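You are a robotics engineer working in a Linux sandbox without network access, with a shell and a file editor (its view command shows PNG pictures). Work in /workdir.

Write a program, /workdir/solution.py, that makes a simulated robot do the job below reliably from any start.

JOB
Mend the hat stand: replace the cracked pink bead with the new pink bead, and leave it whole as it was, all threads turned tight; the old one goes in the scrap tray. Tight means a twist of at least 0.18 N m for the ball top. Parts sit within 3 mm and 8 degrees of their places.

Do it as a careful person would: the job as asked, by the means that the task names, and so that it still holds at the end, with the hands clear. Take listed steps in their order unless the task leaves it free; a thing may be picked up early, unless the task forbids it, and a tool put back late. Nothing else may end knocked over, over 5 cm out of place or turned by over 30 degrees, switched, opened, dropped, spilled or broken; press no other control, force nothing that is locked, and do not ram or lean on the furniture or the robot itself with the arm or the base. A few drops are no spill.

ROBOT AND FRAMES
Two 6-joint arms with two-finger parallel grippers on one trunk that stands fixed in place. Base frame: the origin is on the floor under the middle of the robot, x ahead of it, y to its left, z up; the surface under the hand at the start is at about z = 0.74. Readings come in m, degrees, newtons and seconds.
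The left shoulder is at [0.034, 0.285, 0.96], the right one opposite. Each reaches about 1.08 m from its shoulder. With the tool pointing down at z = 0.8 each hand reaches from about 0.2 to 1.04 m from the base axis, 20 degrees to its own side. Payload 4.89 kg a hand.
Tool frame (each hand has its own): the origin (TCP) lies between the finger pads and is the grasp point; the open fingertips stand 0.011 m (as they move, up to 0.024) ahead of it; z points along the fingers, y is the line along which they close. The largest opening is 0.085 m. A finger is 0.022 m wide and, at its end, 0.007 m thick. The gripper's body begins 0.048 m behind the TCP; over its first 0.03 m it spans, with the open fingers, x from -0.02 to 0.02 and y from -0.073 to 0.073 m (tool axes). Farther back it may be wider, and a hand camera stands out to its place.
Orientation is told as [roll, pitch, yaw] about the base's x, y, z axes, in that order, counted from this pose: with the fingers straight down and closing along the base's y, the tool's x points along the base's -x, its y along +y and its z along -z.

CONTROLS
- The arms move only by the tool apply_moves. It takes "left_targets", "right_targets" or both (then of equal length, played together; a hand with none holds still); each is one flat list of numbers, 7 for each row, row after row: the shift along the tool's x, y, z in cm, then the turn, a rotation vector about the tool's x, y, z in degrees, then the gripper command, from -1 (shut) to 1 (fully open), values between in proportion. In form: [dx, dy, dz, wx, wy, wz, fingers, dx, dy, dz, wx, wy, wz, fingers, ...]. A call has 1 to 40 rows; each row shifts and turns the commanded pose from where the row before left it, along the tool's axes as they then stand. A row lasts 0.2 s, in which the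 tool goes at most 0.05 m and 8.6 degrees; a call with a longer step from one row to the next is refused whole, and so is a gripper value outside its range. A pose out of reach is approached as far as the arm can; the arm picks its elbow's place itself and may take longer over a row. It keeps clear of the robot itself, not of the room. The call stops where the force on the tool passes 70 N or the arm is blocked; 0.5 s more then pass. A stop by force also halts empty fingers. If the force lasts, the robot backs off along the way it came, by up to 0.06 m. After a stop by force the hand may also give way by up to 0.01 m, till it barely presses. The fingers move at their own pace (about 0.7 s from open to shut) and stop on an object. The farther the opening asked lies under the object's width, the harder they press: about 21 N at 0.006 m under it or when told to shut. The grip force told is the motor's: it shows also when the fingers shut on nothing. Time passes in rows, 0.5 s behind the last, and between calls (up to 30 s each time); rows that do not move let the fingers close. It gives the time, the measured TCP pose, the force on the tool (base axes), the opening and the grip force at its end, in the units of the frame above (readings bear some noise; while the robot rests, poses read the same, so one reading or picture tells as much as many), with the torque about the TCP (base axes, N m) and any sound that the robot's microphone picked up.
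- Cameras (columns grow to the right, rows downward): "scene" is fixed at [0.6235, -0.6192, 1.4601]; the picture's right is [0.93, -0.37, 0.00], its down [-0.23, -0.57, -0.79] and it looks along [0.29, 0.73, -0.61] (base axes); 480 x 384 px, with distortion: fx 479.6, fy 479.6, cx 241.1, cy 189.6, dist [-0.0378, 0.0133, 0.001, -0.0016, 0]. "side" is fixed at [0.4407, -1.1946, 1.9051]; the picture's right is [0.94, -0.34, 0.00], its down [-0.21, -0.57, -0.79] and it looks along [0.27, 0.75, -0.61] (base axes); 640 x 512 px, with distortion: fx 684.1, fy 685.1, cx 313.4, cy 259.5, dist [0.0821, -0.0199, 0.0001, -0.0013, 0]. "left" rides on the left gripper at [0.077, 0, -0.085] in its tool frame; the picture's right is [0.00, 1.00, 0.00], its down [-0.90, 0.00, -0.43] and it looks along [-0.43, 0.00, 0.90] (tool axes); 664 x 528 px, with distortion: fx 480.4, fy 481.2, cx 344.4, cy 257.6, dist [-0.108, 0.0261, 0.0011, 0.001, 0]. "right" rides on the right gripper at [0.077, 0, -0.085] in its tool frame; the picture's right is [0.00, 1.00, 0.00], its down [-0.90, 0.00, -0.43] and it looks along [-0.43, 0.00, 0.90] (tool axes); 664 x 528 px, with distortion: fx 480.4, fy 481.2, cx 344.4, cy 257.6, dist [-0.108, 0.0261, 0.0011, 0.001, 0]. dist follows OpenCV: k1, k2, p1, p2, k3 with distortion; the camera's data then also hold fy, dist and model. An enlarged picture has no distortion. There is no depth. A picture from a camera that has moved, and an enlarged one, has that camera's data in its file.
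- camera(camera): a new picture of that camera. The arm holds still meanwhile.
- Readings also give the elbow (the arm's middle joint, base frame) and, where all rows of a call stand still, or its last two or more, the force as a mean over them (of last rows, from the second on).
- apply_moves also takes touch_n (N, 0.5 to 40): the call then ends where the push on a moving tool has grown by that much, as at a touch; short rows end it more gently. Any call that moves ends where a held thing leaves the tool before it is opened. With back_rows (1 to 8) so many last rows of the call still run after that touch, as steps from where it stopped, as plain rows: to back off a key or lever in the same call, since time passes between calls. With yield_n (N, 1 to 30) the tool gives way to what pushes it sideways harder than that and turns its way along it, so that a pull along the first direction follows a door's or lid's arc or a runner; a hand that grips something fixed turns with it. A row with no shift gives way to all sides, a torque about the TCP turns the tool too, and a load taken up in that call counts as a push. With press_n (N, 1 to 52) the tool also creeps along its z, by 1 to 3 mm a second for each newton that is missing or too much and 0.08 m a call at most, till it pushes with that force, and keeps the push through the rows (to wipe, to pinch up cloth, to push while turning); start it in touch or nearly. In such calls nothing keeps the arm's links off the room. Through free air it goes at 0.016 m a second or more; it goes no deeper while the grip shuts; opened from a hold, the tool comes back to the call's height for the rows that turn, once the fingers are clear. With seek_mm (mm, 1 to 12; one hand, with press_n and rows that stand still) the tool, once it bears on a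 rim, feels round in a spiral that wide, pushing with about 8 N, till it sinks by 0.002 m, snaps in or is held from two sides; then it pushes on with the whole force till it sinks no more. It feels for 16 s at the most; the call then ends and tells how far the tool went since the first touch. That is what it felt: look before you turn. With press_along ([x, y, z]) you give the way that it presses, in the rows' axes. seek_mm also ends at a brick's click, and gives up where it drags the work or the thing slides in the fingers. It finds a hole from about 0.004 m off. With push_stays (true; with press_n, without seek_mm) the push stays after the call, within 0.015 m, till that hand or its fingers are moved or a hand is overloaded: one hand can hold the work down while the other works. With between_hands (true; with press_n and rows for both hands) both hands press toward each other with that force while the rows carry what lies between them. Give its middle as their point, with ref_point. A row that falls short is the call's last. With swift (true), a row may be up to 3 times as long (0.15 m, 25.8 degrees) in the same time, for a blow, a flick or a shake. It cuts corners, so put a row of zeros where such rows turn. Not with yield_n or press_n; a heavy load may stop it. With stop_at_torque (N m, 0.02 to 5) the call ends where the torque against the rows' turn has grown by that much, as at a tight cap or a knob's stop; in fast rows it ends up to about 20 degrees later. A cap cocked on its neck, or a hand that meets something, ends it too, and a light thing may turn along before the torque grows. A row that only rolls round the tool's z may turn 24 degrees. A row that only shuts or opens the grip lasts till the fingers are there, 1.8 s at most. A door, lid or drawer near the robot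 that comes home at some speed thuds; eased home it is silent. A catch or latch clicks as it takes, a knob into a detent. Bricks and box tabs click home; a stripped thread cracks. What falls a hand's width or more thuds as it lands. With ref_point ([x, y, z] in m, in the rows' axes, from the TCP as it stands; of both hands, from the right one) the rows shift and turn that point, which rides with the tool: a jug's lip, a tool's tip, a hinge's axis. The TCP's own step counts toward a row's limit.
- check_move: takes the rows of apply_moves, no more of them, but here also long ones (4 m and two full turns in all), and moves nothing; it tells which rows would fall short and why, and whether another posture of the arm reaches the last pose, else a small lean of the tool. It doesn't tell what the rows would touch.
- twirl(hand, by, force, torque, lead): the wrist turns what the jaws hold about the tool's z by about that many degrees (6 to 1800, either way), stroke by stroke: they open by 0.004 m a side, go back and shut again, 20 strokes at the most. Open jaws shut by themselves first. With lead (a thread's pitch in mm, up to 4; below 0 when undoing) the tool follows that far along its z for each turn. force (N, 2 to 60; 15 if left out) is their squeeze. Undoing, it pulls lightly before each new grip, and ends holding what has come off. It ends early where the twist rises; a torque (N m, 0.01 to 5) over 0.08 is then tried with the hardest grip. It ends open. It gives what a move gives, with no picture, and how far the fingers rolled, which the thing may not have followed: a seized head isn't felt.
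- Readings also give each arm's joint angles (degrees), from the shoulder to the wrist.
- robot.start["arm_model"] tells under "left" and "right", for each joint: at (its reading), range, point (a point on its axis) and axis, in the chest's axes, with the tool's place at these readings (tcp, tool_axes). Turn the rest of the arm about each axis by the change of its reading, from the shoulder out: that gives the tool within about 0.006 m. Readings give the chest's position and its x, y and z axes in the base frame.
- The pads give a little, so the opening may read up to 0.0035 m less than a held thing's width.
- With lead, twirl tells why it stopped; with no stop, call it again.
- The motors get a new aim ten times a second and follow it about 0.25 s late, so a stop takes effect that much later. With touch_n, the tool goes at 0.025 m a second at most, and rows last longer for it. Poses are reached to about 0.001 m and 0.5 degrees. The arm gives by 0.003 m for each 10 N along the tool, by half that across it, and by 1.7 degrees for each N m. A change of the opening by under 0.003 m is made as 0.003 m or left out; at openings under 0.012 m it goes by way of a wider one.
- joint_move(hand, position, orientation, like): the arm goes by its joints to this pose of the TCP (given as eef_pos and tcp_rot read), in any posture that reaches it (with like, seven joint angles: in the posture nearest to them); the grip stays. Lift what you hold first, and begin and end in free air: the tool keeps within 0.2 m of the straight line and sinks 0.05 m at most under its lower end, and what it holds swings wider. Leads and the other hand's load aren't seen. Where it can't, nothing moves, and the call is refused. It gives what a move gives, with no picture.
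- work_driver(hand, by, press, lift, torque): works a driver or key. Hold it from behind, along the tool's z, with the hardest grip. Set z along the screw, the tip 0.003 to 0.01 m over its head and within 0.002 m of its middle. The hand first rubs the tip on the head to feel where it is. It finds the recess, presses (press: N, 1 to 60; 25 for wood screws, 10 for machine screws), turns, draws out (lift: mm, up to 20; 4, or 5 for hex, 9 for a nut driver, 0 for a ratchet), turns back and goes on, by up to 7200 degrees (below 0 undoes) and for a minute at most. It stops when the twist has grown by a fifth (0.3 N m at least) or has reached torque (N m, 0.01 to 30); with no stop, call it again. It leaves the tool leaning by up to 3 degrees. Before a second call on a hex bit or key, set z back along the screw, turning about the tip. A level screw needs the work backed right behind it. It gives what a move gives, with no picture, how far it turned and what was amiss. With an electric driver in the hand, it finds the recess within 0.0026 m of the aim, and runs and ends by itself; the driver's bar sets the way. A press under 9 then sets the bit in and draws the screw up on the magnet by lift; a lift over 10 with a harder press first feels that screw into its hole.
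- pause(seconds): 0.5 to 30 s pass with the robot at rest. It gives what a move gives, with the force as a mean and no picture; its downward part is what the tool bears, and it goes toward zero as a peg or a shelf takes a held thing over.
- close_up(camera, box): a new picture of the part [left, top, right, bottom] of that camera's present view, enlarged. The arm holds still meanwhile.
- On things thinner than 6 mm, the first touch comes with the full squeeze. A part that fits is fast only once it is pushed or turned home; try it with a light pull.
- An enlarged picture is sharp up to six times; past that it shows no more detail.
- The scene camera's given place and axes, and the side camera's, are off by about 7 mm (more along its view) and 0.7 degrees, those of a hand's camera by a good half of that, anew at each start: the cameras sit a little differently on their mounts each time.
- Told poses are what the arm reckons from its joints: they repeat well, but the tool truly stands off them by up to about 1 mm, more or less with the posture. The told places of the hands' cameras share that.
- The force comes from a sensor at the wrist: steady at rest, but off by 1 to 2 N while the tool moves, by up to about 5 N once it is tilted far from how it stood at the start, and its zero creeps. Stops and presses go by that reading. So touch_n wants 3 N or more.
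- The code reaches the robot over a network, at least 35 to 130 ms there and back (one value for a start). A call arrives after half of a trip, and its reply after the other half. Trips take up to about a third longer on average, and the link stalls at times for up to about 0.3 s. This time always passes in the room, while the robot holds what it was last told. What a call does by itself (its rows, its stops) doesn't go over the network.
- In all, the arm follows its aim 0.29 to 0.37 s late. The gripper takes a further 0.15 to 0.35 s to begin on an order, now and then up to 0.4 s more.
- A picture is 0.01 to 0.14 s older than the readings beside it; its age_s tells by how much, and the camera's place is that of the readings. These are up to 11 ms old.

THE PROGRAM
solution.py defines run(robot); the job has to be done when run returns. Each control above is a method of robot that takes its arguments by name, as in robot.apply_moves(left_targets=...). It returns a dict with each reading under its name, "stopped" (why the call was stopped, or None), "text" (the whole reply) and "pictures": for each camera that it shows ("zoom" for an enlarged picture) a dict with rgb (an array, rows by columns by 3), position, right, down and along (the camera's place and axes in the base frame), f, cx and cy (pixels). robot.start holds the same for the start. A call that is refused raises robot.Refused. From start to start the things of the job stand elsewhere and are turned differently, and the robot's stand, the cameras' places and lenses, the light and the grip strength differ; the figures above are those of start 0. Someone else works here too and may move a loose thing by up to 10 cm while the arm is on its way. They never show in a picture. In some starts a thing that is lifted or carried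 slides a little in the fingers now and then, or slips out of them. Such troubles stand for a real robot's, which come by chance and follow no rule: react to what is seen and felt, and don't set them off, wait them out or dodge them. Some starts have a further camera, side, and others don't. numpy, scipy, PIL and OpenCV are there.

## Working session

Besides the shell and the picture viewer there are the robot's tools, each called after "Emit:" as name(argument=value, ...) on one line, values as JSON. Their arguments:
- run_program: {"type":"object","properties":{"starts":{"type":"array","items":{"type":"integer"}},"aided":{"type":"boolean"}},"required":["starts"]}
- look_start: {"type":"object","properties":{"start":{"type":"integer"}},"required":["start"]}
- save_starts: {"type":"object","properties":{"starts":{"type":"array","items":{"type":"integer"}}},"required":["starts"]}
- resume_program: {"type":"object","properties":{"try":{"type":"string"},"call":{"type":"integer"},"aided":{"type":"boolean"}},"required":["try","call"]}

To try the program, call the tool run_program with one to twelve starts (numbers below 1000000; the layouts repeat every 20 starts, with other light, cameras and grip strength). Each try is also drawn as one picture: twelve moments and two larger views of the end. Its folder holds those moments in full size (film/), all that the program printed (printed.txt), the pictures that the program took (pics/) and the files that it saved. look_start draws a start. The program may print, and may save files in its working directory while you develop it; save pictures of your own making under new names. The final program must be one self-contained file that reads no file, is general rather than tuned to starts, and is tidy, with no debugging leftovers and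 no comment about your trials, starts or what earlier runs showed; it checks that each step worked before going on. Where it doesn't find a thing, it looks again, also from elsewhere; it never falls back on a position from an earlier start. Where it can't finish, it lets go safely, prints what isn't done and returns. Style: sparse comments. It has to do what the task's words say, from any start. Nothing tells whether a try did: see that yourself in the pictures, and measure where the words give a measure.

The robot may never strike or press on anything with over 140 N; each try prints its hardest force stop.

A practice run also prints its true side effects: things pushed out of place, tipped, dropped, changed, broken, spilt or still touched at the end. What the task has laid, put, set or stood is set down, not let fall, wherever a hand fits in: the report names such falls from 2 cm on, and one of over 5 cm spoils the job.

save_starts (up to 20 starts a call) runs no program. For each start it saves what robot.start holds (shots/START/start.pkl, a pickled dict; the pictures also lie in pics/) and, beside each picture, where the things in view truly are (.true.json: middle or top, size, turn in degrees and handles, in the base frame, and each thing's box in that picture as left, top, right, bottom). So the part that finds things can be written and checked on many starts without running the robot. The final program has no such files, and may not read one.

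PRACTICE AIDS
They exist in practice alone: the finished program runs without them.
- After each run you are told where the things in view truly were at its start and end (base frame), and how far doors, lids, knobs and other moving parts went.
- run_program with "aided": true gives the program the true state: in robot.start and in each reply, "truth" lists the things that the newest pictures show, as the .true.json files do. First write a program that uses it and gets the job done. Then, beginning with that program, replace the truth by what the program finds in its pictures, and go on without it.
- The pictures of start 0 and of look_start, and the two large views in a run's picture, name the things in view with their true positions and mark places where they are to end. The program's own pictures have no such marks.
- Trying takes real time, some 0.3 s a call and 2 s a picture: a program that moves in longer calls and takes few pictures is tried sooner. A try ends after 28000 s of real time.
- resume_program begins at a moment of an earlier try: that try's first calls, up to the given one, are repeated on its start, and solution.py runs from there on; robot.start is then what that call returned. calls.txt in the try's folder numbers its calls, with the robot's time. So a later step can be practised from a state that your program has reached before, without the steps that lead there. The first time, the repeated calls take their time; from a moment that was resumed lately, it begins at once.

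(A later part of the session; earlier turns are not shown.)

View /workdir/my/a.png

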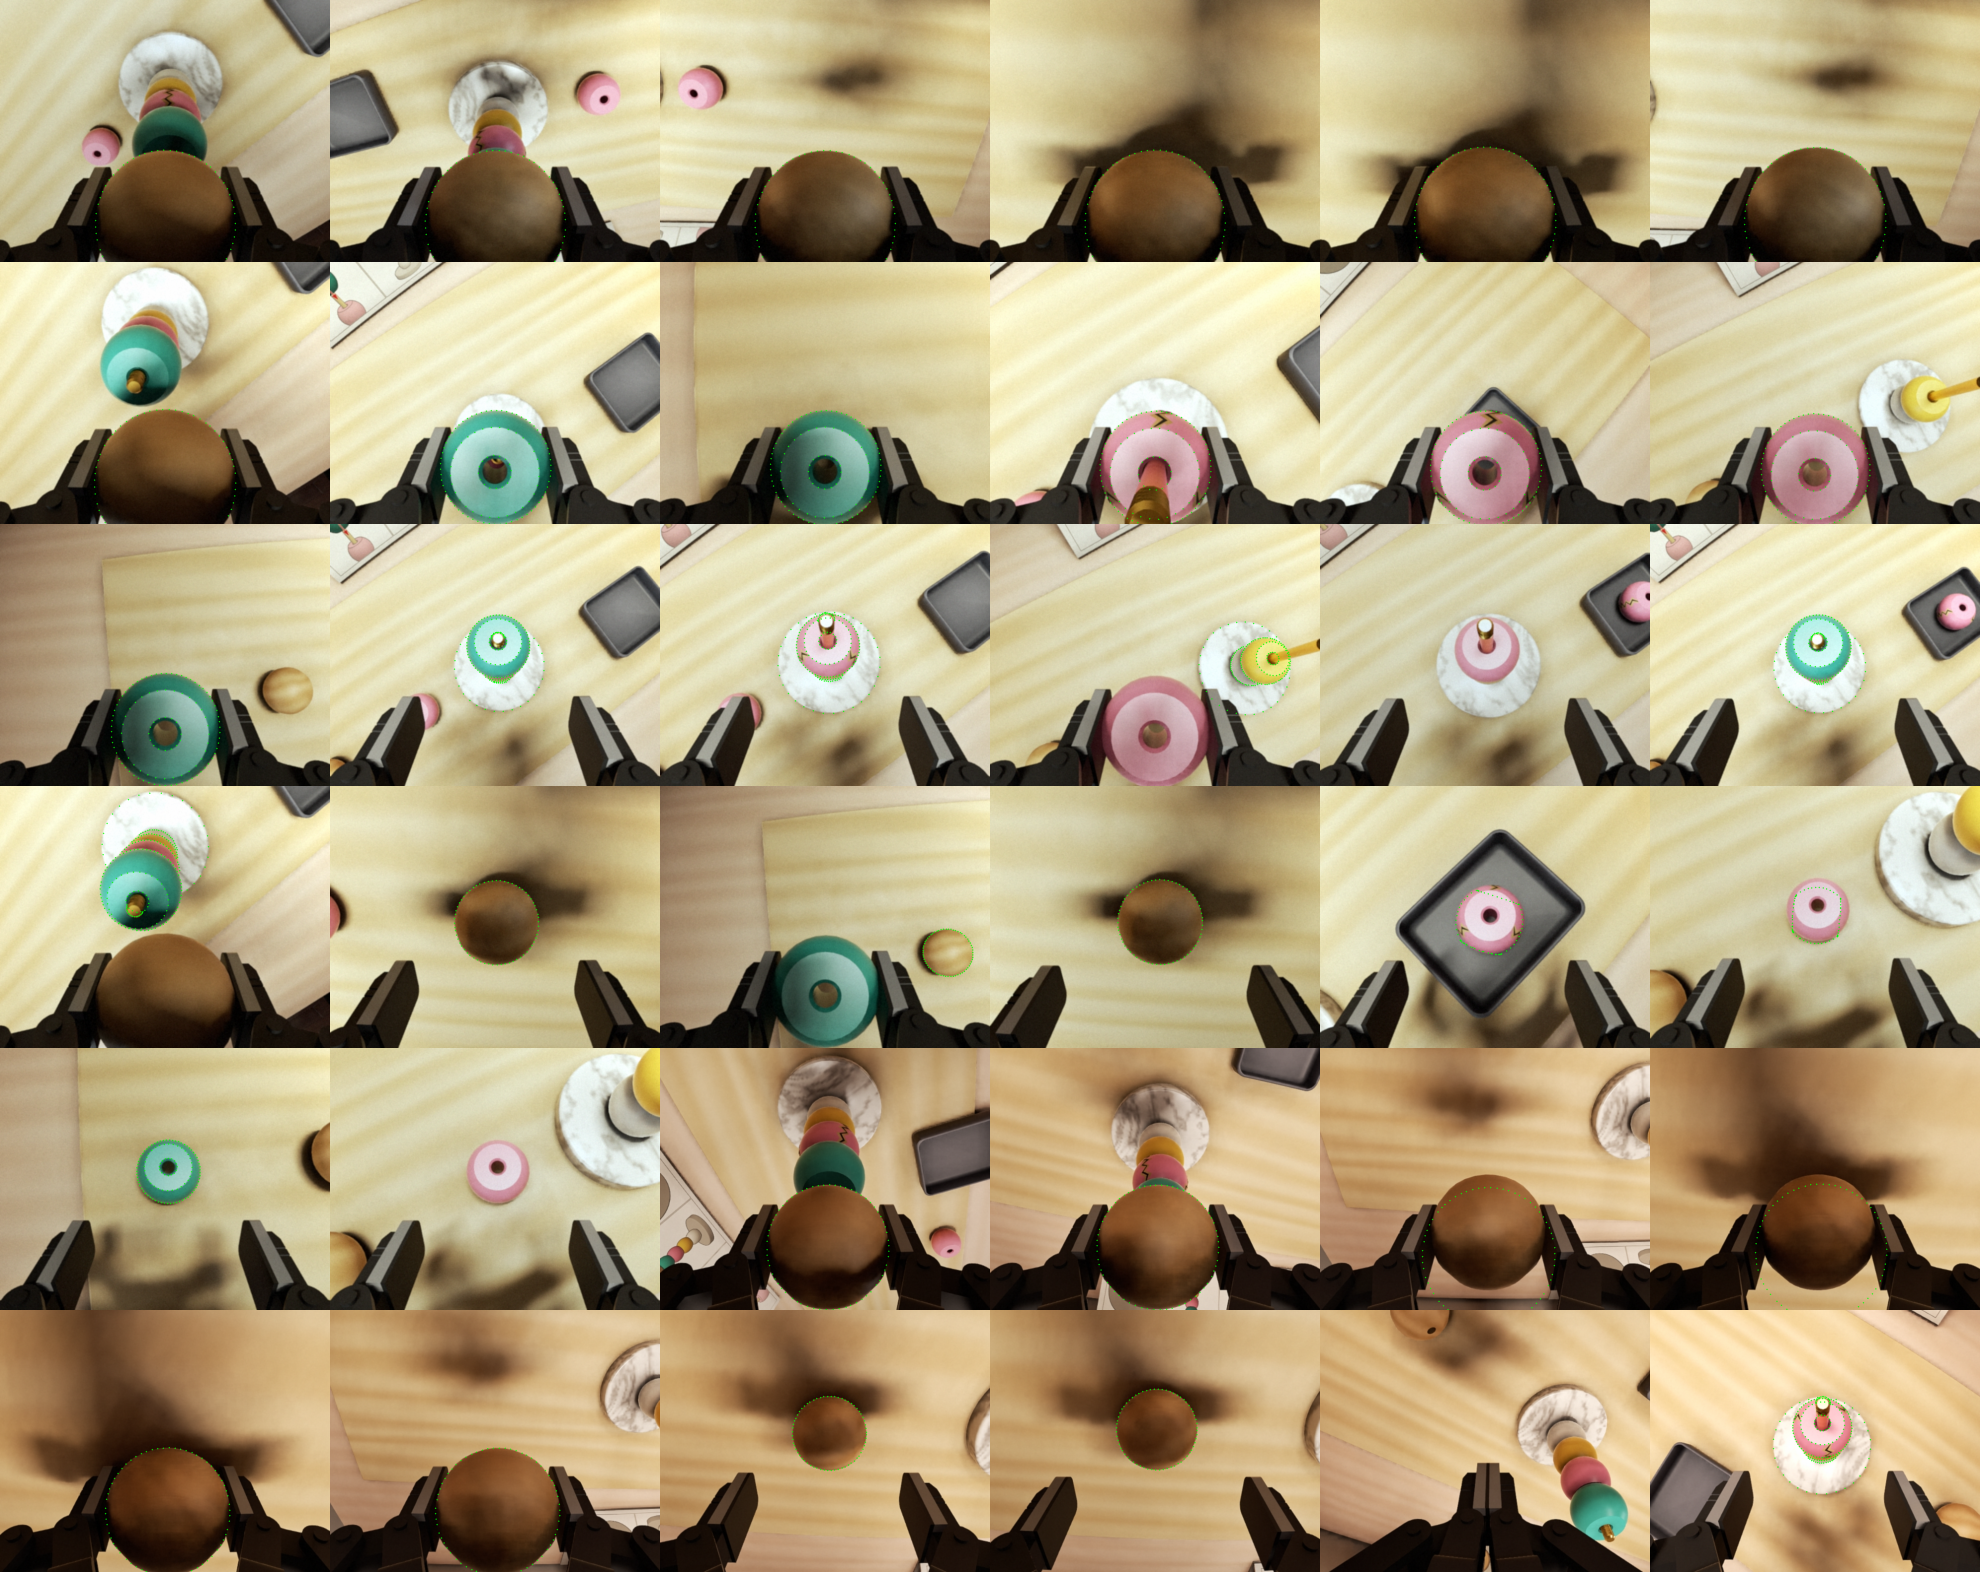

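```bash
cd /workdir && ls -la . dev my runs && cat dev/a_core.py
```

```text
.:
total 40
drwxr-xr-x  8 agent agent 4096 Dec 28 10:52 .
drwxr-xr-x 22 root  root  4096 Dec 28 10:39 ..
drwxr-xr-x  2 agent agent 4096 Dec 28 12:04 dev
drwxr-xr-x  2 agent agent 4096 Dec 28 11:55 my
drwxr-xr-x  2 agent agent 4096 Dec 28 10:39 pics
drwxr-xr-x 20 agent agent 4096 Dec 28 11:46 runs
drwxr-xr-x 22 agent agent 4096 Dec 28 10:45 shots
-rw-r--r--  1 agent agent 5357 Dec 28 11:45 solution.py
drwxr-xr-x  3 agent agent 4096 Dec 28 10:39 start0

dev:
total 164
drwxr-xr-x 2 agent agent  4096 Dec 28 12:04 .
drwxr-xr-x 8 agent agent  4096 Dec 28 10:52 ..
-rw-r--r-- 1 agent agent  9033 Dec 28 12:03 a_core.py
-rw-r--r-- 1 agent agent  8672 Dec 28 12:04 b_find.py
-rwxr-xr-x 1 agent agent   115 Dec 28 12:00 build.sh
-rw-r--r-- 1 agent agent  2165 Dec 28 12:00 data.py
-rw-r--r-- 1 agent agent  2566 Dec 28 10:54 lib0.py
-rw-r--r-- 1 agent agent  4488 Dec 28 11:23 lib1.py
-rw-r--r-- 1 agent agent   618 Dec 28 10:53 mont.py
-rw-r--r-- 1 agent agent   966 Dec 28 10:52 p1.py
-rw-r--r-- 1 agent agent  1101 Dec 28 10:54 p2.py
-rw-r--r-- 1 agent agent  1224 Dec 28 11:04 p3.py
-rw-r--r-- 1 agent agent  1538 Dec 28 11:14 p4.py
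-rw-r--r-- 1 agent agent  7571 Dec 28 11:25 p5.py
-rw-r--r-- 1 agent agent   869 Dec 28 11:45 p6.py
-rwxr-xr-x 1 agent agent   190 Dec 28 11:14 show.sh
-rw-r--r-- 1 agent agent 17705 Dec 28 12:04 sol.py
-rw-r--r-- 1 agent agent  2951 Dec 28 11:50 t_ba.py
-rw-r--r-- 1 agent agent   580 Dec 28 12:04 t_board.py
-rw-r--r-- 1 agent agent  2245 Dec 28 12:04 t_close.py
-rw-r--r-- 1 agent agent  2528 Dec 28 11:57 t_col.py
-rw-r--r-- 1 agent agent   928 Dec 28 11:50 t_f2.py
-rw-r--r-- 1 agent agent  2461 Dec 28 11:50 t_f3.py
-rw-r--r-- 1 agent agent  1991 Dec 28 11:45 t_fing.py
-rw-r--r-- 1 agent agent  1154 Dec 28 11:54 t_prof.py
-rw-r--r-- 1 agent agent  1398 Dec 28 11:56 t_shape.py
-rw-r--r-- 1 agent agent  2082 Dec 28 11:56 t_shape2.py
-rw-r--r-- 1 agent agent  1279 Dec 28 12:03 t_surv.py
-rw-r--r-- 1 agent agent   583 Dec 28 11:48 t_told.py
-rw-r--r-- 1 agent agent   672 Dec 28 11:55 t_told2.py
-rw-r--r-- 1 agent agent  2762 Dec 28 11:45 v0.py

my:
total 13520
drwxr-xr-x 2 agent agent    4096 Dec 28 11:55 .
drwxr-xr-x 8 agent agent    4096 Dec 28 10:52 ..
-rw-r--r-- 1 agent agent 4132057 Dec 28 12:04 a.png
-rw-r--r-- 1 agent agent    1427 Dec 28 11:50 ba.pkl
-rw-r--r-- 1 agent agent   29955 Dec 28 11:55 lay.pkl
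-rw-r--r-- 1 agent agent 2893853 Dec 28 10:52 m_left.png
-rw-r--r-- 1 agent agent 2960535 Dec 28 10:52 m_right.png
-rw-r--r-- 1 agent agent 3805692 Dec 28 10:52 m_scene.png

runs:
total 80
drwxr-xr-x 20 agent agent 4096 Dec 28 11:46 .
drwxr-xr-x  8 agent agent 4096 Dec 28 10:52 ..
drwxr-xr-x  4 agent agent 4096 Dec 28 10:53 002_start0
drwxr-xr-x  4 agent agent 4096 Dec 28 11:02 003_start0
drwxr-xr-x  4 agent agent 4096 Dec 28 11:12 004_start0
drwxr-xr-x  4 agent agent 4096 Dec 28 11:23 005_start0
drwxr-xr-x  4 agent agent 4096 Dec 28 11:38 006_start0
drwxr-xr-x  4 agent agent 4096 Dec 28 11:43 006_start3
drwxr-xr-x  4 agent agent 4096 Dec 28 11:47 007_start21
drwxr-xr-x  4 agent agent 4096 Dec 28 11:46 007_start23
drwxr-xr-x  4 agent agent 4096 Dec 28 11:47 007_start25
drwxr-xr-x  4 agent agent 4096 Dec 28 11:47 007_start27
drwxr-xr-x  4 agent agent 4096 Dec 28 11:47 007_start29
drwxr-xr-x  4 agent agent 4096 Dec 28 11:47 007_start30
drwxr-xr-x  4 agent agent 4096 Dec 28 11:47 007_start32
drwxr-xr-x  4 agent agent 4096 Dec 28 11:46 007_start34
drwxr-xr-x  4 agent agent 4096 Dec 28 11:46 007_start35
drwxr-xr-x  4 agent agent 4096 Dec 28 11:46 007_start36
drwxr-xr-x  4 agent agent 4096 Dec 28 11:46 007_start38
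drwxr-xr-x  4 agent agent 4096 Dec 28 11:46 007_start39
"""Mend the hat stand: swap its cracked pink bead for the new one and screw the ball top tight again."""
import itertools

import cv2
import numpy as np
from scipy.ndimage import gaussian_filter1d
from scipy.spatial.transform import Rotation

UP = np.array([0.0, 0.0, 1.0])
TOOL_DOWN = np.diag([-1.0, 1.0, -1.0])

# Turned shapes as rings of (height, radius) about their middle, in metres.
BEAD = np.array([(0.018 * h, np.sqrt(0.02305 ** 2 - (0.0169 * h) ** 2)) for h in np.linspace(-1, 1, 13)])
BALL = np.array([(h, np.sqrt(0.0275 ** 2 - h ** 2)) for h in 0.0275 * np.sin(np.linspace(-1.197, 1.197, 41))])
ROD = np.array([(-0.15, 0.004), (-0.001, 0.004), (0.0, 0.0032)])
FOOT_RADIUS, FOOT_HEIGHT, ROD_HEIGHT = 0.057, 0.018, 0.172
TRAY_HALF, TRAY_HEIGHT, TRAY_FLOOR = np.array([0.055, 0.045]), 0.025, 0.004


def norm(v):
    return np.linalg.norm(v, axis=-1)


def unit(v):
    return v / np.maximum(norm(v), 1e-12)[..., None]


def wrap(angle):
    return (angle + 180) % 360 - 180


def heading(angle):
    return np.array([np.cos(np.radians(angle)), np.sin(np.radians(angle)), 0.0])


def bearing(v):
    return np.degrees(np.arctan2(v[1], v[0]))


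def orient(yaw, pitch=0.0, roll=0.0):
    return Rotation.from_euler("xyz", [roll, pitch, yaw], degrees=True).as_matrix() @ TOOL_DOWN


def spin(vector):
    return Rotation.from_rotvec(vector).as_matrix()


def circle(axis, count):
    """Unit vectors all round an axis, or round each of many axes."""
    first = unit(np.cross(axis, [0.13, 0.99, 0.05]))[..., None, :]
    angles = np.linspace(0, 2 * np.pi, count, endpoint=False)[:, None]
    return np.cos(angles) * first + np.sin(angles) * np.cross(axis[..., None, :], first)


def sample(image, uv):
    flat = np.asarray(uv, np.float32).reshape(-1, 2)
    padded = np.resize(flat, (len(flat) // 1024 + 1, 1024, 2))
    values = cv2.remap(image, padded, None, cv2.INTER_LINEAR, borderMode=cv2.BORDER_REPLICATE)
    return values.reshape(-1, *image.shape[2:])[:len(flat)].reshape(np.shape(uv)[:-1] + image.shape[2:])


class View:
    """A picture with its camera's place, and a mask of what the robot's own hand hides."""

    def __init__(self, picture, eye=None, axes=None):
        self.rgb = cv2.GaussianBlur(picture["rgb"].astype(np.float32), (0, 0), 0.6)
        self.eye = np.array(picture["position"] if eye is None else eye, float)
        self.axes = np.array([picture[k] for k in ("right", "down", "along")] if axes is None else axes, float)
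        self.focal = np.array([picture["f"], picture.get("fy", picture["f"])])
        self.middle = np.array([picture["cx"], picture["cy"]])
        self.dist = np.array(picture.get("dist", np.zeros(5)), float)
        self.open = np.zeros(self.rgb.shape[:2], np.float32)
        self.open[3:-3, 3:-3] = 1
        self.tone = np.log(self.rgb + 10)
        self.red, self.blue = (self.tone[..., k] - self.tone[..., 1] for k in (0, 2))

    def colour(self, name):
        """How well each pixel fits a colour, from 0 to 1."""
        red, blue = self.red, self.blue
        excess = {"pink": np.minimum(red + blue - 0.14, red - 0.1), "teal": -red - 0.08,
                  "yellow": -blue - 1.5 * red - 0.25,
                  "wood": np.minimum(np.minimum(red - blue - 0.2, 0.2 - red - blue), 2.2 * red + blue + 0.3),
                  "grey": np.minimum(np.minimum(blue + 0.24, 0.3 - np.abs(red)),
                                     0.5 * (np.median(self.tone[..., 1]) - 0.1 - self.tone[..., 1]))}[name]
        return np.clip(excess / 0.08, 0, 1) * self.open

    def project(self, points):
        q = (points - self.eye) @ self.axes.T
        x, y = (np.clip(q[..., k] / np.maximum(q[..., 2], 1e-3), -1.5, 1.5) for k in (0, 1))
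        k1, k2, p1, p2, _ = self.dist
        r2 = x * x + y * y
        gain = 1 + k1 * r2 + k2 * r2 * r2
        u = x * gain + 2 * p1 * x * y + p2 * (r2 + 2 * x * x)
        v = y * gain + p1 * (r2 + 2 * y * y) + 2 * p2 * x * y
        return np.stack([u, v], -1) * self.focal + self.middle

    def ray(self, uv):
        flat = ((np.asarray(uv, float) - self.middle) / self.focal).reshape(-1, 1, 2)
        xy = cv2.undistortPoints(flat, np.eye(3), self.dist).reshape(np.shape(uv))
        return unit(np.concatenate([xy, np.ones_like(xy[..., :1])], -1) @ self.axes)

    def shows(self, points):
        return sample(self.open, self.project(points)) > 0.5

    def hide(self, points):
        hull = cv2.convexHull(np.round(self.project(points)).astype(np.int32))
        cv2.fillConvexPoly(self.open, hull, 0)


def find_edges(image, uv, outward, span, rising=False):
    """The strongest edge across each contour point, and its contrast."""
    steps = np.arange(-span - 2, span + 2.01, 0.5)
    line = uv[:, None] + outward[:, None] * steps[:, None]
    aside = outward[:, None, ::-1] * [1, -1]
    profile = sum(sample(image, line + k * aside) for k in (-1.2, 0, 1.2)) / 3
    slope = gaussian_filter1d(profile, 2.0, axis=1, order=1, mode="nearest")
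    power = slope.sum(-1) if rising else norm(slope)
    level = norm(gaussian_filter1d(profile, 3.0, axis=1, mode="nearest")) + 40
    best = 4 + np.argmax((power / level * (1 - 0.5 * (steps / (span + 2)) ** 2))[:, 4:-4], axis=1)
    index = np.arange(len(uv))
    before, peak, after = (power[index, best + k] for k in (-1, 0, 1))
    shift = np.clip(0.5 * (before - after) / np.minimum(before - 2 * peak + after, -1e-9), -1, 1)
    return uv + outward * (steps[best] + 0.5 * shift)[:, None], peak / level[index, best]


def fit(views, contour, place, turn, leeway, spans, rising=False, near=1.0):
    """Shift and turn a model until its contour lies on the pictures' edges.

    contour(view, place, turn) gives points and the normals of their planes of sight; leeway is
    the doubt in the first place and turn. Returns place, turn and the share of the contour found.
    """
    moved, prior, share = np.zeros(6), np.diag(1 / np.square(leeway)), 0.0
    for span in spans:
        rows, gaps, contrasts = [], [], []
        for view in views:
            points, normals = contour(view, place, turn)
            seen = view.shows(points)
            if seen.sum() < 8:
                continue
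            points, normals = points[seen], normals[seen]
            uv = view.project(points)
            edges, contrast = find_edges(view.rgb, uv, unit(view.project(points + 1e-4 * normals) - uv), span, rising)
            scale = view.focal[0] / norm(points - view.eye)
            rows.append(np.c_[normals, np.cross(points - place, normals)] * scale[:, None])
            gaps.append((view.ray(edges) * normals).sum(1) * view.focal[0])
            contrasts.append(contrast)
        if not rows:
            return place, turn, 0.0
        rows, gaps, contrasts = (np.concatenate(a) for a in (rows, gaps, contrasts))
        step = np.zeros(6)
        for width in np.geomspace(span, max(span / 5, 0.6), 8):
            weights = np.clip(contrasts / 0.01, 0, 1) / (1 + ((gaps - rows @ step) / width) ** 2) ** 2 / width ** 2
            step = np.linalg.solve(rows.T * weights @ rows + prior, rows.T @ (weights * gaps) - prior @ moved)
        share = np.mean((np.abs(gaps - rows @ step) < near) & (contrasts > 0.004))
        place, turn, moved = place + step[:3], spin(step[3:]) @ turn, moved + step
    return place, turn, share


def silhouette(view, shape, centre, axis, count=64):
    """Outline of a convex turned shape, given as rings (height, radius)."""
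    far, sight = norm(centre - view.eye), unit(centre - view.eye)
    normals = across = circle(sight, count)
    for _ in range(3):
        along = normals @ axis
        radial = normals - np.outer(along, axis)
        extent = np.outer(along, shape[:, 0]) + np.outer(norm(radial), shape[:, 1])
        sine = np.minimum(extent.max(1, keepdims=True) / far, 0.9)
        normals = np.sqrt(1 - sine ** 2) * across - sine * sight
    rings = shape[extent.argmax(1)]
    return centre + rings[:, :1] * axis + rings[:, 1:] * unit(radial), normals


def lines(view, points, tangents):
    return points, unit(np.cross(tangents, points - view.eye))


def rim(view, centre, axis, radius, count):
    spokes = circle(axis, count)
    return lines(view, centre + radius * spokes, np.cross(axis, spokes))


def join(parts):
    return tuple(np.concatenate(a) for a in zip(*parts))


def finger_edges(view, place, turn, width):
    """Straight edges of the two open finger pads."""
    ends = [((-11.1, 0, 2), (-11.1, 0, -20), 12), ((-5, 0, 11.4), (6, 0, 11.4), 10),
            ((9.5, 1, 9.7), (9.5, 5, 9.7), 8), ((11, 6.3, 6), (11, 6.3, 2), 5)]
    parts = []
    for side, (first, last, count) in itertools.product((1, -1), ends):
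        local = (np.linspace(first, last, count) / 1000 + [0, width / 2, 0]) * [1, side, 1]
        points = place + local @ turn.T
        normals = lines(view, points, points[-1] - points[0])[1]
        inside = place + turn @ [0, side * (width / 2 + 0.003), -0.005]
        parts.append((points, normals * np.sign(normals @ (view.eye - inside))[:, None]))
    return join(parts)
```

```bash
cd /workdir && cat dev/b_find.py && cat dev/build.sh
```

```text
class Part:
    """A bead or the ball top: its middle, and its axis as far as that is known."""

    def __init__(self, name, colour, shape):
        self.name, self.colour, self.shape = name, colour, shape
        self.half, self.radius = shape[:, 0].max(), shape[:, 1].max()
        self.place, self.axis = None, UP

    def contour(self, view, place, turn):
        axis = turn[:, 2]
        parts = [silhouette(view, self.shape, place, axis)]
        if self.shape is BEAD:
            for end in (axis, -axis):
                face, spokes = place + self.half * end, circle(end, 32)
                points, normals = rim(view, face, end, BEAD[0, 1], 32)
                facing = unit(view.eye - face) @ end
                seen = (facing > 0) | ((unit(view.eye - points) * (spokes + end)).sum(1) > 0.2)
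                parts.append((points[seen], normals[seen]))
                if facing > 0.4:
                    parts.append(rim(view, face, end, 0.0058, 16))
        return join(parts)


def frame(axis):
    first = circle(axis, 1)[0]
    return np.c_[first, np.cross(axis, first), axis]


def unhidden(view, contour, balls):
    """The part of a contour that none of these (middle, radius) stands in front of."""
    points, normals = contour
    sight, seen = unit(points - view.eye), np.ones(len(points), bool)
    for middle, radius in balls:
        seen &= (norm(np.cross(sight, middle - view.eye)) > radius + 0.001) | (
            sight @ (middle - view.eye) > norm(points - view.eye))
    return points[seen], normals[seen]


def grid(middle, reach, step=0.002):
    x, y = (np.arange(-r, r + step / 2, step) for r in np.broadcast_to(reach, 2))
    return middle + np.stack(np.meshgrid(x, y, [0.0], indexing="ij"), -1).reshape(-1, 3)


def likeness(view, part, places):
    """How much each place looks like the part's middle, by colour and by a round outline."""
    colour = view.colour(part.colour)
    scores = np.zeros(len(places))
    some = np.flatnonzero(sample(cv2.blur(colour, (9, 9)), view.project(places)) > 0.02 if part.shape is BALL
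                          else view.shows(places))
    spokes = circle(unit(places[some] - view.eye), 20) * part.radius
    inside = sample(colour, view.project(places[some, None] + 0.65 * spokes[:, ::2])).mean(1)
    some, spokes, inside = some[inside > 0.3], spokes[inside > 0.3], inside[inside > 0.3]
    if not len(some):
        return scores
    middle, edge = view.project(places[some, None]), view.project(places[some, None] + spokes)
    blur = 0.05 * np.median(norm(edge - middle))
    gx, gy = (cv2.Sobel(cv2.GaussianBlur(view.tone, (0, 0), 0.5 * blur), -1, *d) * blur for d in ((1, 0), (0, 1)))
    tensor = np.stack([(gx * gx - gy * gy).sum(2), 2 * (gx * gy).sum(2), (gx * gx + gy * gy).sum(2)], -1)
    along, across, total = np.moveaxis(sample(cv2.GaussianBlur(tensor, (0, 0), blur), edge), -1, 0)
    x, y = np.moveaxis(unit(edge - middle), -1, 0)
    roundness = ((x * x - y * y) * along + 2 * x * y * across) / (total + 0.05) * sample(view.open, edge)
    scores[some] = roundness.mean(1) * inside
    return scores


def peaks(places, scores, least, count=3):
    found = []
    while len(found) < count and scores.max() > least:
        found.append(places[scores.argmax()])
        scores = np.where(norm(places - found[-1]) > 0.015, scores, 0)
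    return found


def pixels(view, place, length):
    return max(4, round(length * view.focal[0] / norm(place - view.eye)))


def spans_for(view, place, doubt):
    first = pixels(view, place, doubt)
    return first, max(3, first // 2), 3, 2


def fit_part(views, part, place, axis, leeway=(0.004, 0.004, 0.006), tilt=1e-4, cover=()):
    def contour(view, place, turn):
        return unhidden(view, part.contour(view, place, turn), cover)

    place, turn, share = fit(views, contour, place, frame(axis), [*leeway, tilt, tilt, tilt],
                             spans_for(views[0], place, 0.003))
    return place, turn[:, 2], share


def find_part(view, part, places, cover=()):
    """The part's middle and, for a bead, its axis, if it lies at one of these places."""
    for guess in peaks(places, likeness(view, part, places), 0.3):
        best = fit_part([view], part, guess, UP, cover=cover)
        if part.shape is BEAD and best[2] < 0.8:
            lying = [fit_part([view], part, guess, heading(a), tilt=0.3, cover=cover) for a in range(0, 180, 30)]
            best = max([best] + lying, key=lambda result: result[2])
        if best[2] > 0.5 and view.shows(best[0] + part.radius * circle(view.axes[2], 12)).mean() > 0.6:
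            return best
    return None


def find_hole(view, middle):
    """The direction of the ball's threaded hole, if this view shows it."""
    sight = unit(view.eye - middle)
    ways = np.concatenate([np.cos(a) * sight + np.sin(a) * circle(sight, int(1 + 200 * np.sin(a)))
                           for a in np.radians(np.arange(0, 69, 1.5))])
    mouths, spokes = middle + BALL[-1, 0] * ways[:, None], circle(ways, 10)
    light = view.tone.mean(2)
    inner, outer = (view.project(mouths + r * spokes) for r in (0.0028, 0.0056))
    depth = np.sort(sample(light, outer) - sample(light, inner), axis=1)[:, 1] * sample(view.open, outer).min(1)
    if depth.max() < 0.2:
        return None
    return unit(ways[(depth > 0.6 * depth.max()) & (ways @ ways[depth.argmax()] > 0.98)].sum(0))


def stand_contour(view, foot, stack):
    """Edges of the foot, the rod's tip and the (part, height) that are on the rod."""
    balls = [(foot + UP * height, part.radius) for part, height in stack]
    contours = [rim(view, foot + UP * (FOOT_HEIGHT - 0.0015), UP, FOOT_RADIUS, 32)]
    if stack[-1][0].shape is BEAD:
        contours.append(silhouette(view, ROD, foot + UP * ROD_HEIGHT, UP, 32))
    contours = [unhidden(view, contour, balls) for contour in contours]
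    for k, (part, height) in enumerate(stack):
        contours.append(unhidden(view, part.contour(view, foot + UP * height, np.eye(3)), balls[k + 1:]))
    return join(contours)


def find_stand(view, stack, places, rise):
    scores = sum(likeness(view, part, places + UP * height) for part, height in stack if part.colour)
    for guess in peaks(places, scores, 0.3):
        foot, _, share = fit([view], lambda view, place, turn: stand_contour(view, place, stack), guess, np.eye(3),
                             [0.004, 0.004, rise] + [1e-4] * 3, spans_for(view, guess + UP * stack[-1][1], 0.003))
        if share > 0.45 and view.shows(foot + UP * stack[-1][1]):
            return foot, share
    return None


def tray_sides(place, turn, count):
    """For each side of the tray: points along its foot, the way it runs and the way it faces."""
    for k, sign in itertools.product((0, 1), (1, -1)):
        run = np.linspace(-1, 1, count)[:, None] * (TRAY_HALF[1 - k] - 0.008) * turn[:, 1 - k]
        yield place + sign * TRAY_HALF[k] * turn[:, k] + run, turn[:, 1 - k], sign * turn[:, k]


def tray_contour(view, place, turn):
    parts = []
    for points, run, facing in tray_sides(place, turn, 12):
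        if (view.eye - points[0]) @ facing < 0:
            points = points + UP * TRAY_HEIGHT
        normals = lines(view, points, run)[1]
        parts.append((points, normals * np.sign(normals @ facing)[:, None]))
    return join(parts)


def find_tray(view, middle, reach):
    """The middle of the tray's underside and its turn, if it shows whole."""
    step, size = 0.002, 2 * TRAY_HALF
    places = grid(middle + UP * TRAY_HEIGHT / 2, reach, step)
    rows = len(np.unique(places[:, 0]))
    grey = (sample(view.colour("grey"), view.project(places)) > 0.5).reshape(rows, -1).astype(np.uint8)
    grey = cv2.morphologyEx(grey, cv2.MORPH_OPEN, np.ones((2, 2), np.uint8))
    for outline in cv2.findContours(grey, cv2.RETR_EXTERNAL, cv2.CHAIN_APPROX_SIMPLE)[0]:
        corners = cv2.boxPoints(cv2.minAreaRect(outline))[:, ::-1] * step
        sides = np.array(sorted(np.diff(corners[:3], axis=0), key=norm, reverse=True))
        if np.any(norm(sides) < size - 0.015) or np.any(norm(sides) > size + 0.045):
            continue
        guess = np.r_[places[0, :2] + corners.mean(0), middle[2]]
        spans = [pixels(view, guess, doubt) for doubt in (0.01, 0.007, 0.005)]
        place, turn, share = max((fit([view], tray_contour, guess, spin(UP * np.radians(bearing(side))),
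                                      [0.01, 0.01, 0.001, 1e-4, 1e-4, 0.2], spans, True, 0.7 * spans[-1])
                                  for side in sides), key=lambda result: result[2])
        if share > 0.7 and view.shows(tray_contour(view, place, turn)[0]).mean() > 0.85:
            return place, turn, share
    return None
#!/bin/bash
cd /workdir; cat dev/a_core.py dev/b_find.py $(ls dev/c_hand.py dev/d_job.py 2>/dev/null) > dev/sol.py
```

```bash
cd /workdir && cat dev/data.py && cat dev/t_close.py && cat dev/lib1.py
```

```text
import sys,glob,json,pickle; sys.path.insert(0,'dev')
from sol import *
np.set_printoptions(precision=2,suppress=True,linewidth=200)
A0=np.array([[0,1,0],[-0.9026,0,-0.4304],[-0.4304,0,0.9026]]); E0=np.array([0.07685,0,-0.0846])
def load(path):
    d = json.load(open(path + '.json')); d['rgb'] = cv2.imread(path + '.png')[..., ::-1]; return d
def mount(pics,w=0.0851):
    pic=dict(pics[0],rgb=np.mean([p['rgb'] for p in pics],0)); v=View(pic,E0,A0)
    p,T,s=fit([v],lambda v,p,T:finger_edges(v,p,T,w),np.zeros(3),np.eye(3),[0.003]*3+[0.004]*3,(35,14,6,3),True)
    return (E0-p)@T,A0@T,s
def hview(pic,p,R,m): return View(pic,p+R@m[0],m[1]@R.T)
def pose_of(pic):
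    R=np.array([pic[k] for k in ('right','down','along')]).T@A0; return np.array(pic['position'])-R@E0,R
def logs():
    for f in sorted(glob.glob('runs/007*/log.pkl')):
        L=pickle.load(open(f,'rb'))
        M={s:mount([e['pic'] for e in L if e['side']==s],L[0]['w']) for s in ('left','right')}
        for e in L: e['v']=hview(e['pic'],e['p'],e['R'],M[e['side']]); e['share']=M[e['side']][2]
        yield f[9:16],L
def draw(v,pts,col=(0,255,0),im=None):
    im=v.rgb.astype(np.uint8).copy() if im is None else im
    for u in v.project(pts): cv2.circle(im,tuple(np.round(u).astype(int)),1,col,-1)
    return im
def mont(ims,cols,w=400,out='my/a.png'):
    ims=[cv2.resize(i,(w,int(w*ims[0].shape[0]/ims[0].shape[1])),interpolation=cv2.INTER_AREA) for i in ims]
    while len(ims)%cols: ims.append(ims[0]*0)
    cv2.imwrite(out,np.vstack([np.hstack(ims[i:i+cols]) for i in range(0,len(ims),cols)])[...,::-1])
def fingermask(v,p,R,w):
    tip=0.057*np.sqrt(1-(w/0.114-0.1045)**2)-0.0327
    for s in (1,-1):
        for box in (((-0.012,0.012),(w/2-0.001,w/2+0.008),(-0.03,tip+0.001)),((-0.01,0.01),(w/2,w/2+0.016),(-0.04,tip-0.012)),((-0.02,0.02),(w/2+0.003,0.08),(-0.06,tip-0.035))):
            v.hide(p+(np.array(list(itertools.product(*box)))*[1,s,1])@R.T)
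W,Y,C,TE,B,NEW=[Part(*a) for a in (('white',None,BEAD),('yellow','yellow',BEAD),('cracked','pink',BEAD),('teal','teal',BEAD),('ball','wood',BALL),('new','pink',BEAD))]
STACK=list(zip((W,Y,C,TE,B),(0.036,0.072,0.108,0.144,0.1876)))
from data import *
ims=[]
def go(run,side,items):
    m=mount([load(f'{run}/pics/000_{side}'),load(f'{run}/pics/007_{side}')])
    for n,kind,part,arg in items:
        pic=load(f'{run}/pics/{n:03d}_{side}'); p,R=pose_of(pic); v=hview(pic,p,R,m)
        if kind=='held':
            out=[]
            for d in (0,0.005,-0.004):
                c,a,s=fit_part([v],part,p+R@[0,0,arg]-UP*d,UP,(0.004,)*3,0.05 if part.shape is BEAD else 1e-4); out.append(f"{R.T@(c-p)*1000} t{np.degrees(np.arccos(a[2])):.1f} s{s:.2f}")
            print(n,kind,part.name,*out); ims.append(draw(v,part.contour(v,c,frame(a))[0]))
        elif kind=='stand':
            st,f,w=arg; fingermask(v,p,R,w); r=find_stand(v,STACK[:st],grid(np.array(f)+[0.02,0.01,0],0.12),0.002)
            print(n,kind,r and ((r[0]-f)*1000,round(r[1],2))); ims.append(draw(v,stand_contour(v,r[0],STACK[:st])[0]) if r else v.rgb.astype(np.uint8))
        else:
            fingermask(v,p,R,0.08); P=grid(np.r_[p[:2],arg],0.2); sc=likeness(v,part,P); r=find_part(v,part,P)
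            print(n,kind,part.name,'score',[round(float(sc[norm(P-q).argmin()]),2) for q in peaks(P,sc,0.05)],r and (r[0]*1000,r[1],round(r[2],2)), find_hole(v,r[0]) if r and part is B else ''); ims.append(draw(v,part.contour(v,r[0],frame(r[1]))[0]) if r else v.rgb.astype(np.uint8))
f0=[0.856,0.073,0.749]; f3=[0.897,-0.105,0.749]
go('runs/006_start0','left',[(126,'held',B,0),(128,'held',B,0),(132,'held',B,0),(134,'held',B,0),(261,'held',B,0),(264,'held',B,0),(267,'held',B,0),(155,'held',TE,0.006),(160,'held',TE,0.006),(179,'held',C,0.006),(184,'held',C,0.006),(207,'held',NEW,0.006),(235,'held',TE,0.006),
 (144,'stand',None,(4,f0,0.07)),(170,'stand',None,(3,f0,0.07)),(207,'stand',None,(2,f0,0.044)),(219,'stand',None,(3,f0,0.07)),(249,'stand',None,(4,f0,0.07)),(267,'stand',None,(4,f0,0.055)),
 (139,'loose',B,0.7746),(235,'loose',B,0.7746),(254,'loose',B,0.7746),(190,'loose',C,0.769),(196,'loose',NEW,0.769),(224,'loose',TE,0.769),(196,'loose',B,0.7746)])
go('runs/006_start3','right',[(309,'held',B,0),(311,'held',B,0),(315,'held',B,0),(317,'held',B,0),(433,'held',B,0),(435,'held',B,0),(321,'loose',B,0.7746),(426,'loose',B,0.7746),(438,'loose',B,0.7746),(351,'stand',None,(3,f3,0.07))])
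mont(ims,6,330)
import numpy as np, cv2, pickle
from scipy.spatial.transform import Rotation as Rot
R0 = np.diag([-1.0, 1.0, -1.0])
UP = np.array([0, 0, 1.0])
def rot(yaw=0, pitch=0, roll=0):
    return Rot.from_euler('xyz', [roll, pitch, yaw], degrees=True).as_matrix() @ R0
def wrap(a): return (a + 180) % 360 - 180
def gcmd(w): return float(np.clip(w / 0.085 * 2 - 1, -1, 1))
def posture(side, p, R):
    s = 1 if side == 'left' else -1
    w = p - 0.242 * R[:, 2] - [0.06, 0.42 * s, 0.96]
    az = np.arctan2(w[1], w[0]) + s * np.arcsin(0.134 / np.hypot(w[0], w[1]))
    u = np.array([np.cos(az), np.sin(az), 0]); n = np.cross(UP, u)
    a5 = np.cross(R[:, 2], n); a5 /= np.linalg.norm(a5)
    q = w - 0.1 * a5
    reach = np.hypot(q @ u, q[2])
    j6 = np.degrees(np.arctan2(-R[:, 1] @ a5, -R[:, 0] @ a5))
    return reach, j6, np.degrees(az)
class Arm:
    def __init__(s, bot, side):
        s.b = bot; s.side = side; s.g = 1.0
    def get(s, k): return s.b.last[s.side + '_' + k]
    @property
    def p(s): return np.array(s.get('eef_pos'))
    @property
    def R(s):
        r, p, y = s.get('tcp_rot'); return rot(y, p, r)
    @property
    def yaw(s):
        az = posture(s.side, s.p, s.R)[2]
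        j6 = s.get('joint angles')[6] * (1 if s.side == 'left' else -1)
        return az + j6 + wrap(s.get('tcp_rot')[2] - az - j6)
    def send(s, rows, **kw):
        for i in range(0, len(rows), 40):
            rep = s.b.note(s.b.r.apply_moves(**{s.side + '_targets': [float(x) for r in rows[i:i + 40] for x in r]}, **kw))
            if rep['stopped']: break
        return rep
    def go(s, p=None, yaw=None, pitch=None, w=None, step=0.04, tail=1, **kw):
        if w is not None: s.g = gcmd(w)
        p0, R, y0 = s.p, s.R, s.yaw; r0, t0 = s.get('tcp_rot')[:2]
        p = p0 if p is None else np.array(p, float); yaw = y0 if yaw is None else yaw; pitch = t0 if pitch is None else pitch
        n = max(1, int(np.ceil(max(np.linalg.norm(p - p0) / step, np.hypot(yaw - y0, pitch - t0) / 8))))
        rows = []
        for i in range(1, n + 1):
            f = i / n; Rn = rot(y0 + (yaw - y0) * f, t0 + (pitch - t0) * f, r0 * (1 - f))
            rows.append([*(R.T @ (p - p0) / n * 100), *Rot.from_matrix(R.T @ Rn).as_rotvec(degrees=True), s.g]); R = Rn
        return s.send(rows + [[0] * 6 + [s.g]] * tail, **kw)
    def roll(s, deg, dz=0, tail=2, rate=24, **kw):
        n = int(np.ceil(abs(deg) / rate))
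        return s.send([[0, 0, -dz * 100 / n, 0, 0, -deg / n, s.g]] * n + [[0] * 6 + [s.g]] * tail, **kw)
    def grip(s, w):
        s.g = gcmd(w); return s.send([[0] * 6 + [s.g]])
    def still(s, n=3): return s.send([[0] * 6 + [s.g]] * n)
    def say(s, tag='', things=()):
        rep = s.b.last; h = s.side
        extra = [l for l in rep['text'].split('\n') if not l.startswith(('left', 'right', 'chest', 'clock'))]
        print(f"[{tag}] t={rep['clock']} p={rep[h+'_eef_pos']} r={rep[h+'_tcp_rot']} F={rep[h+'_force']} T={rep[h+'_torque']} w={rep[h+'_width']} gf={rep[h+'_gripper_force']} el={rep[h+'_joint angles'][3]} j6={rep[h+'_joint angles'][6]} stop={str(rep["stopped"])[:60]}", [e for e in extra if not e.startswith("stopped")] or "")
        if things:
            print('        ', ' | '.join(f"{n}: {s.b.truth[n]['centre']} y{s.b.truth[n]['yaw']} t{s.b.truth[n]['tilt']}" for n in things if n in s.b.truth))
class Bot:
    def __init__(s, robot):
        s.r = robot; s.last = robot.start; s.truth = {}
        s.note(robot.start); s.left = Arm(s, 'left'); s.right = Arm(s, 'right')
    def note(s, rep):
        if 'left_eef_pos' in rep: s.last = rep
        for o in rep.get('truth') or []: s.truth[o['name']] = o
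        return rep
    def cam(s, c): return s.note(s.r.camera(camera=c))['pictures'][c]
    def T(s, n): return np.array(s.truth[n].get('centre', s.truth[n].get('top')))
def project(pic, P):
    d = np.array(P) - pic['position']; z = d @ pic['along']
    x, y = d @ pic['right'] / z, d @ pic['down'] / z
    if 'dist' in pic:
        k1, k2, p1, p2, _ = pic['dist']; r2 = x * x + y * y; g = 1 + k1 * r2 + k2 * r2 * r2
        x, y = x * g + 2 * p1 * x * y + p2 * (r2 + 2 * x * x), y * g + p1 * (r2 + 2 * y * y) + 2 * p2 * x * y
    return np.array([pic['f'] * x + pic['cx'], pic.get('fy', pic['f']) * y + pic['cy']]), z
def zoom(b, cam, P, r):
    pic = b.cam(cam); (u, v), z = project(pic, P); s = r * pic['f'] / z
    return b.note(b.r.close_up(camera=cam, box=[int(u - 1.25 * s), int(v - s), int(u + 1.25 * s), int(v + s)]))['pictures']['zoom']
```

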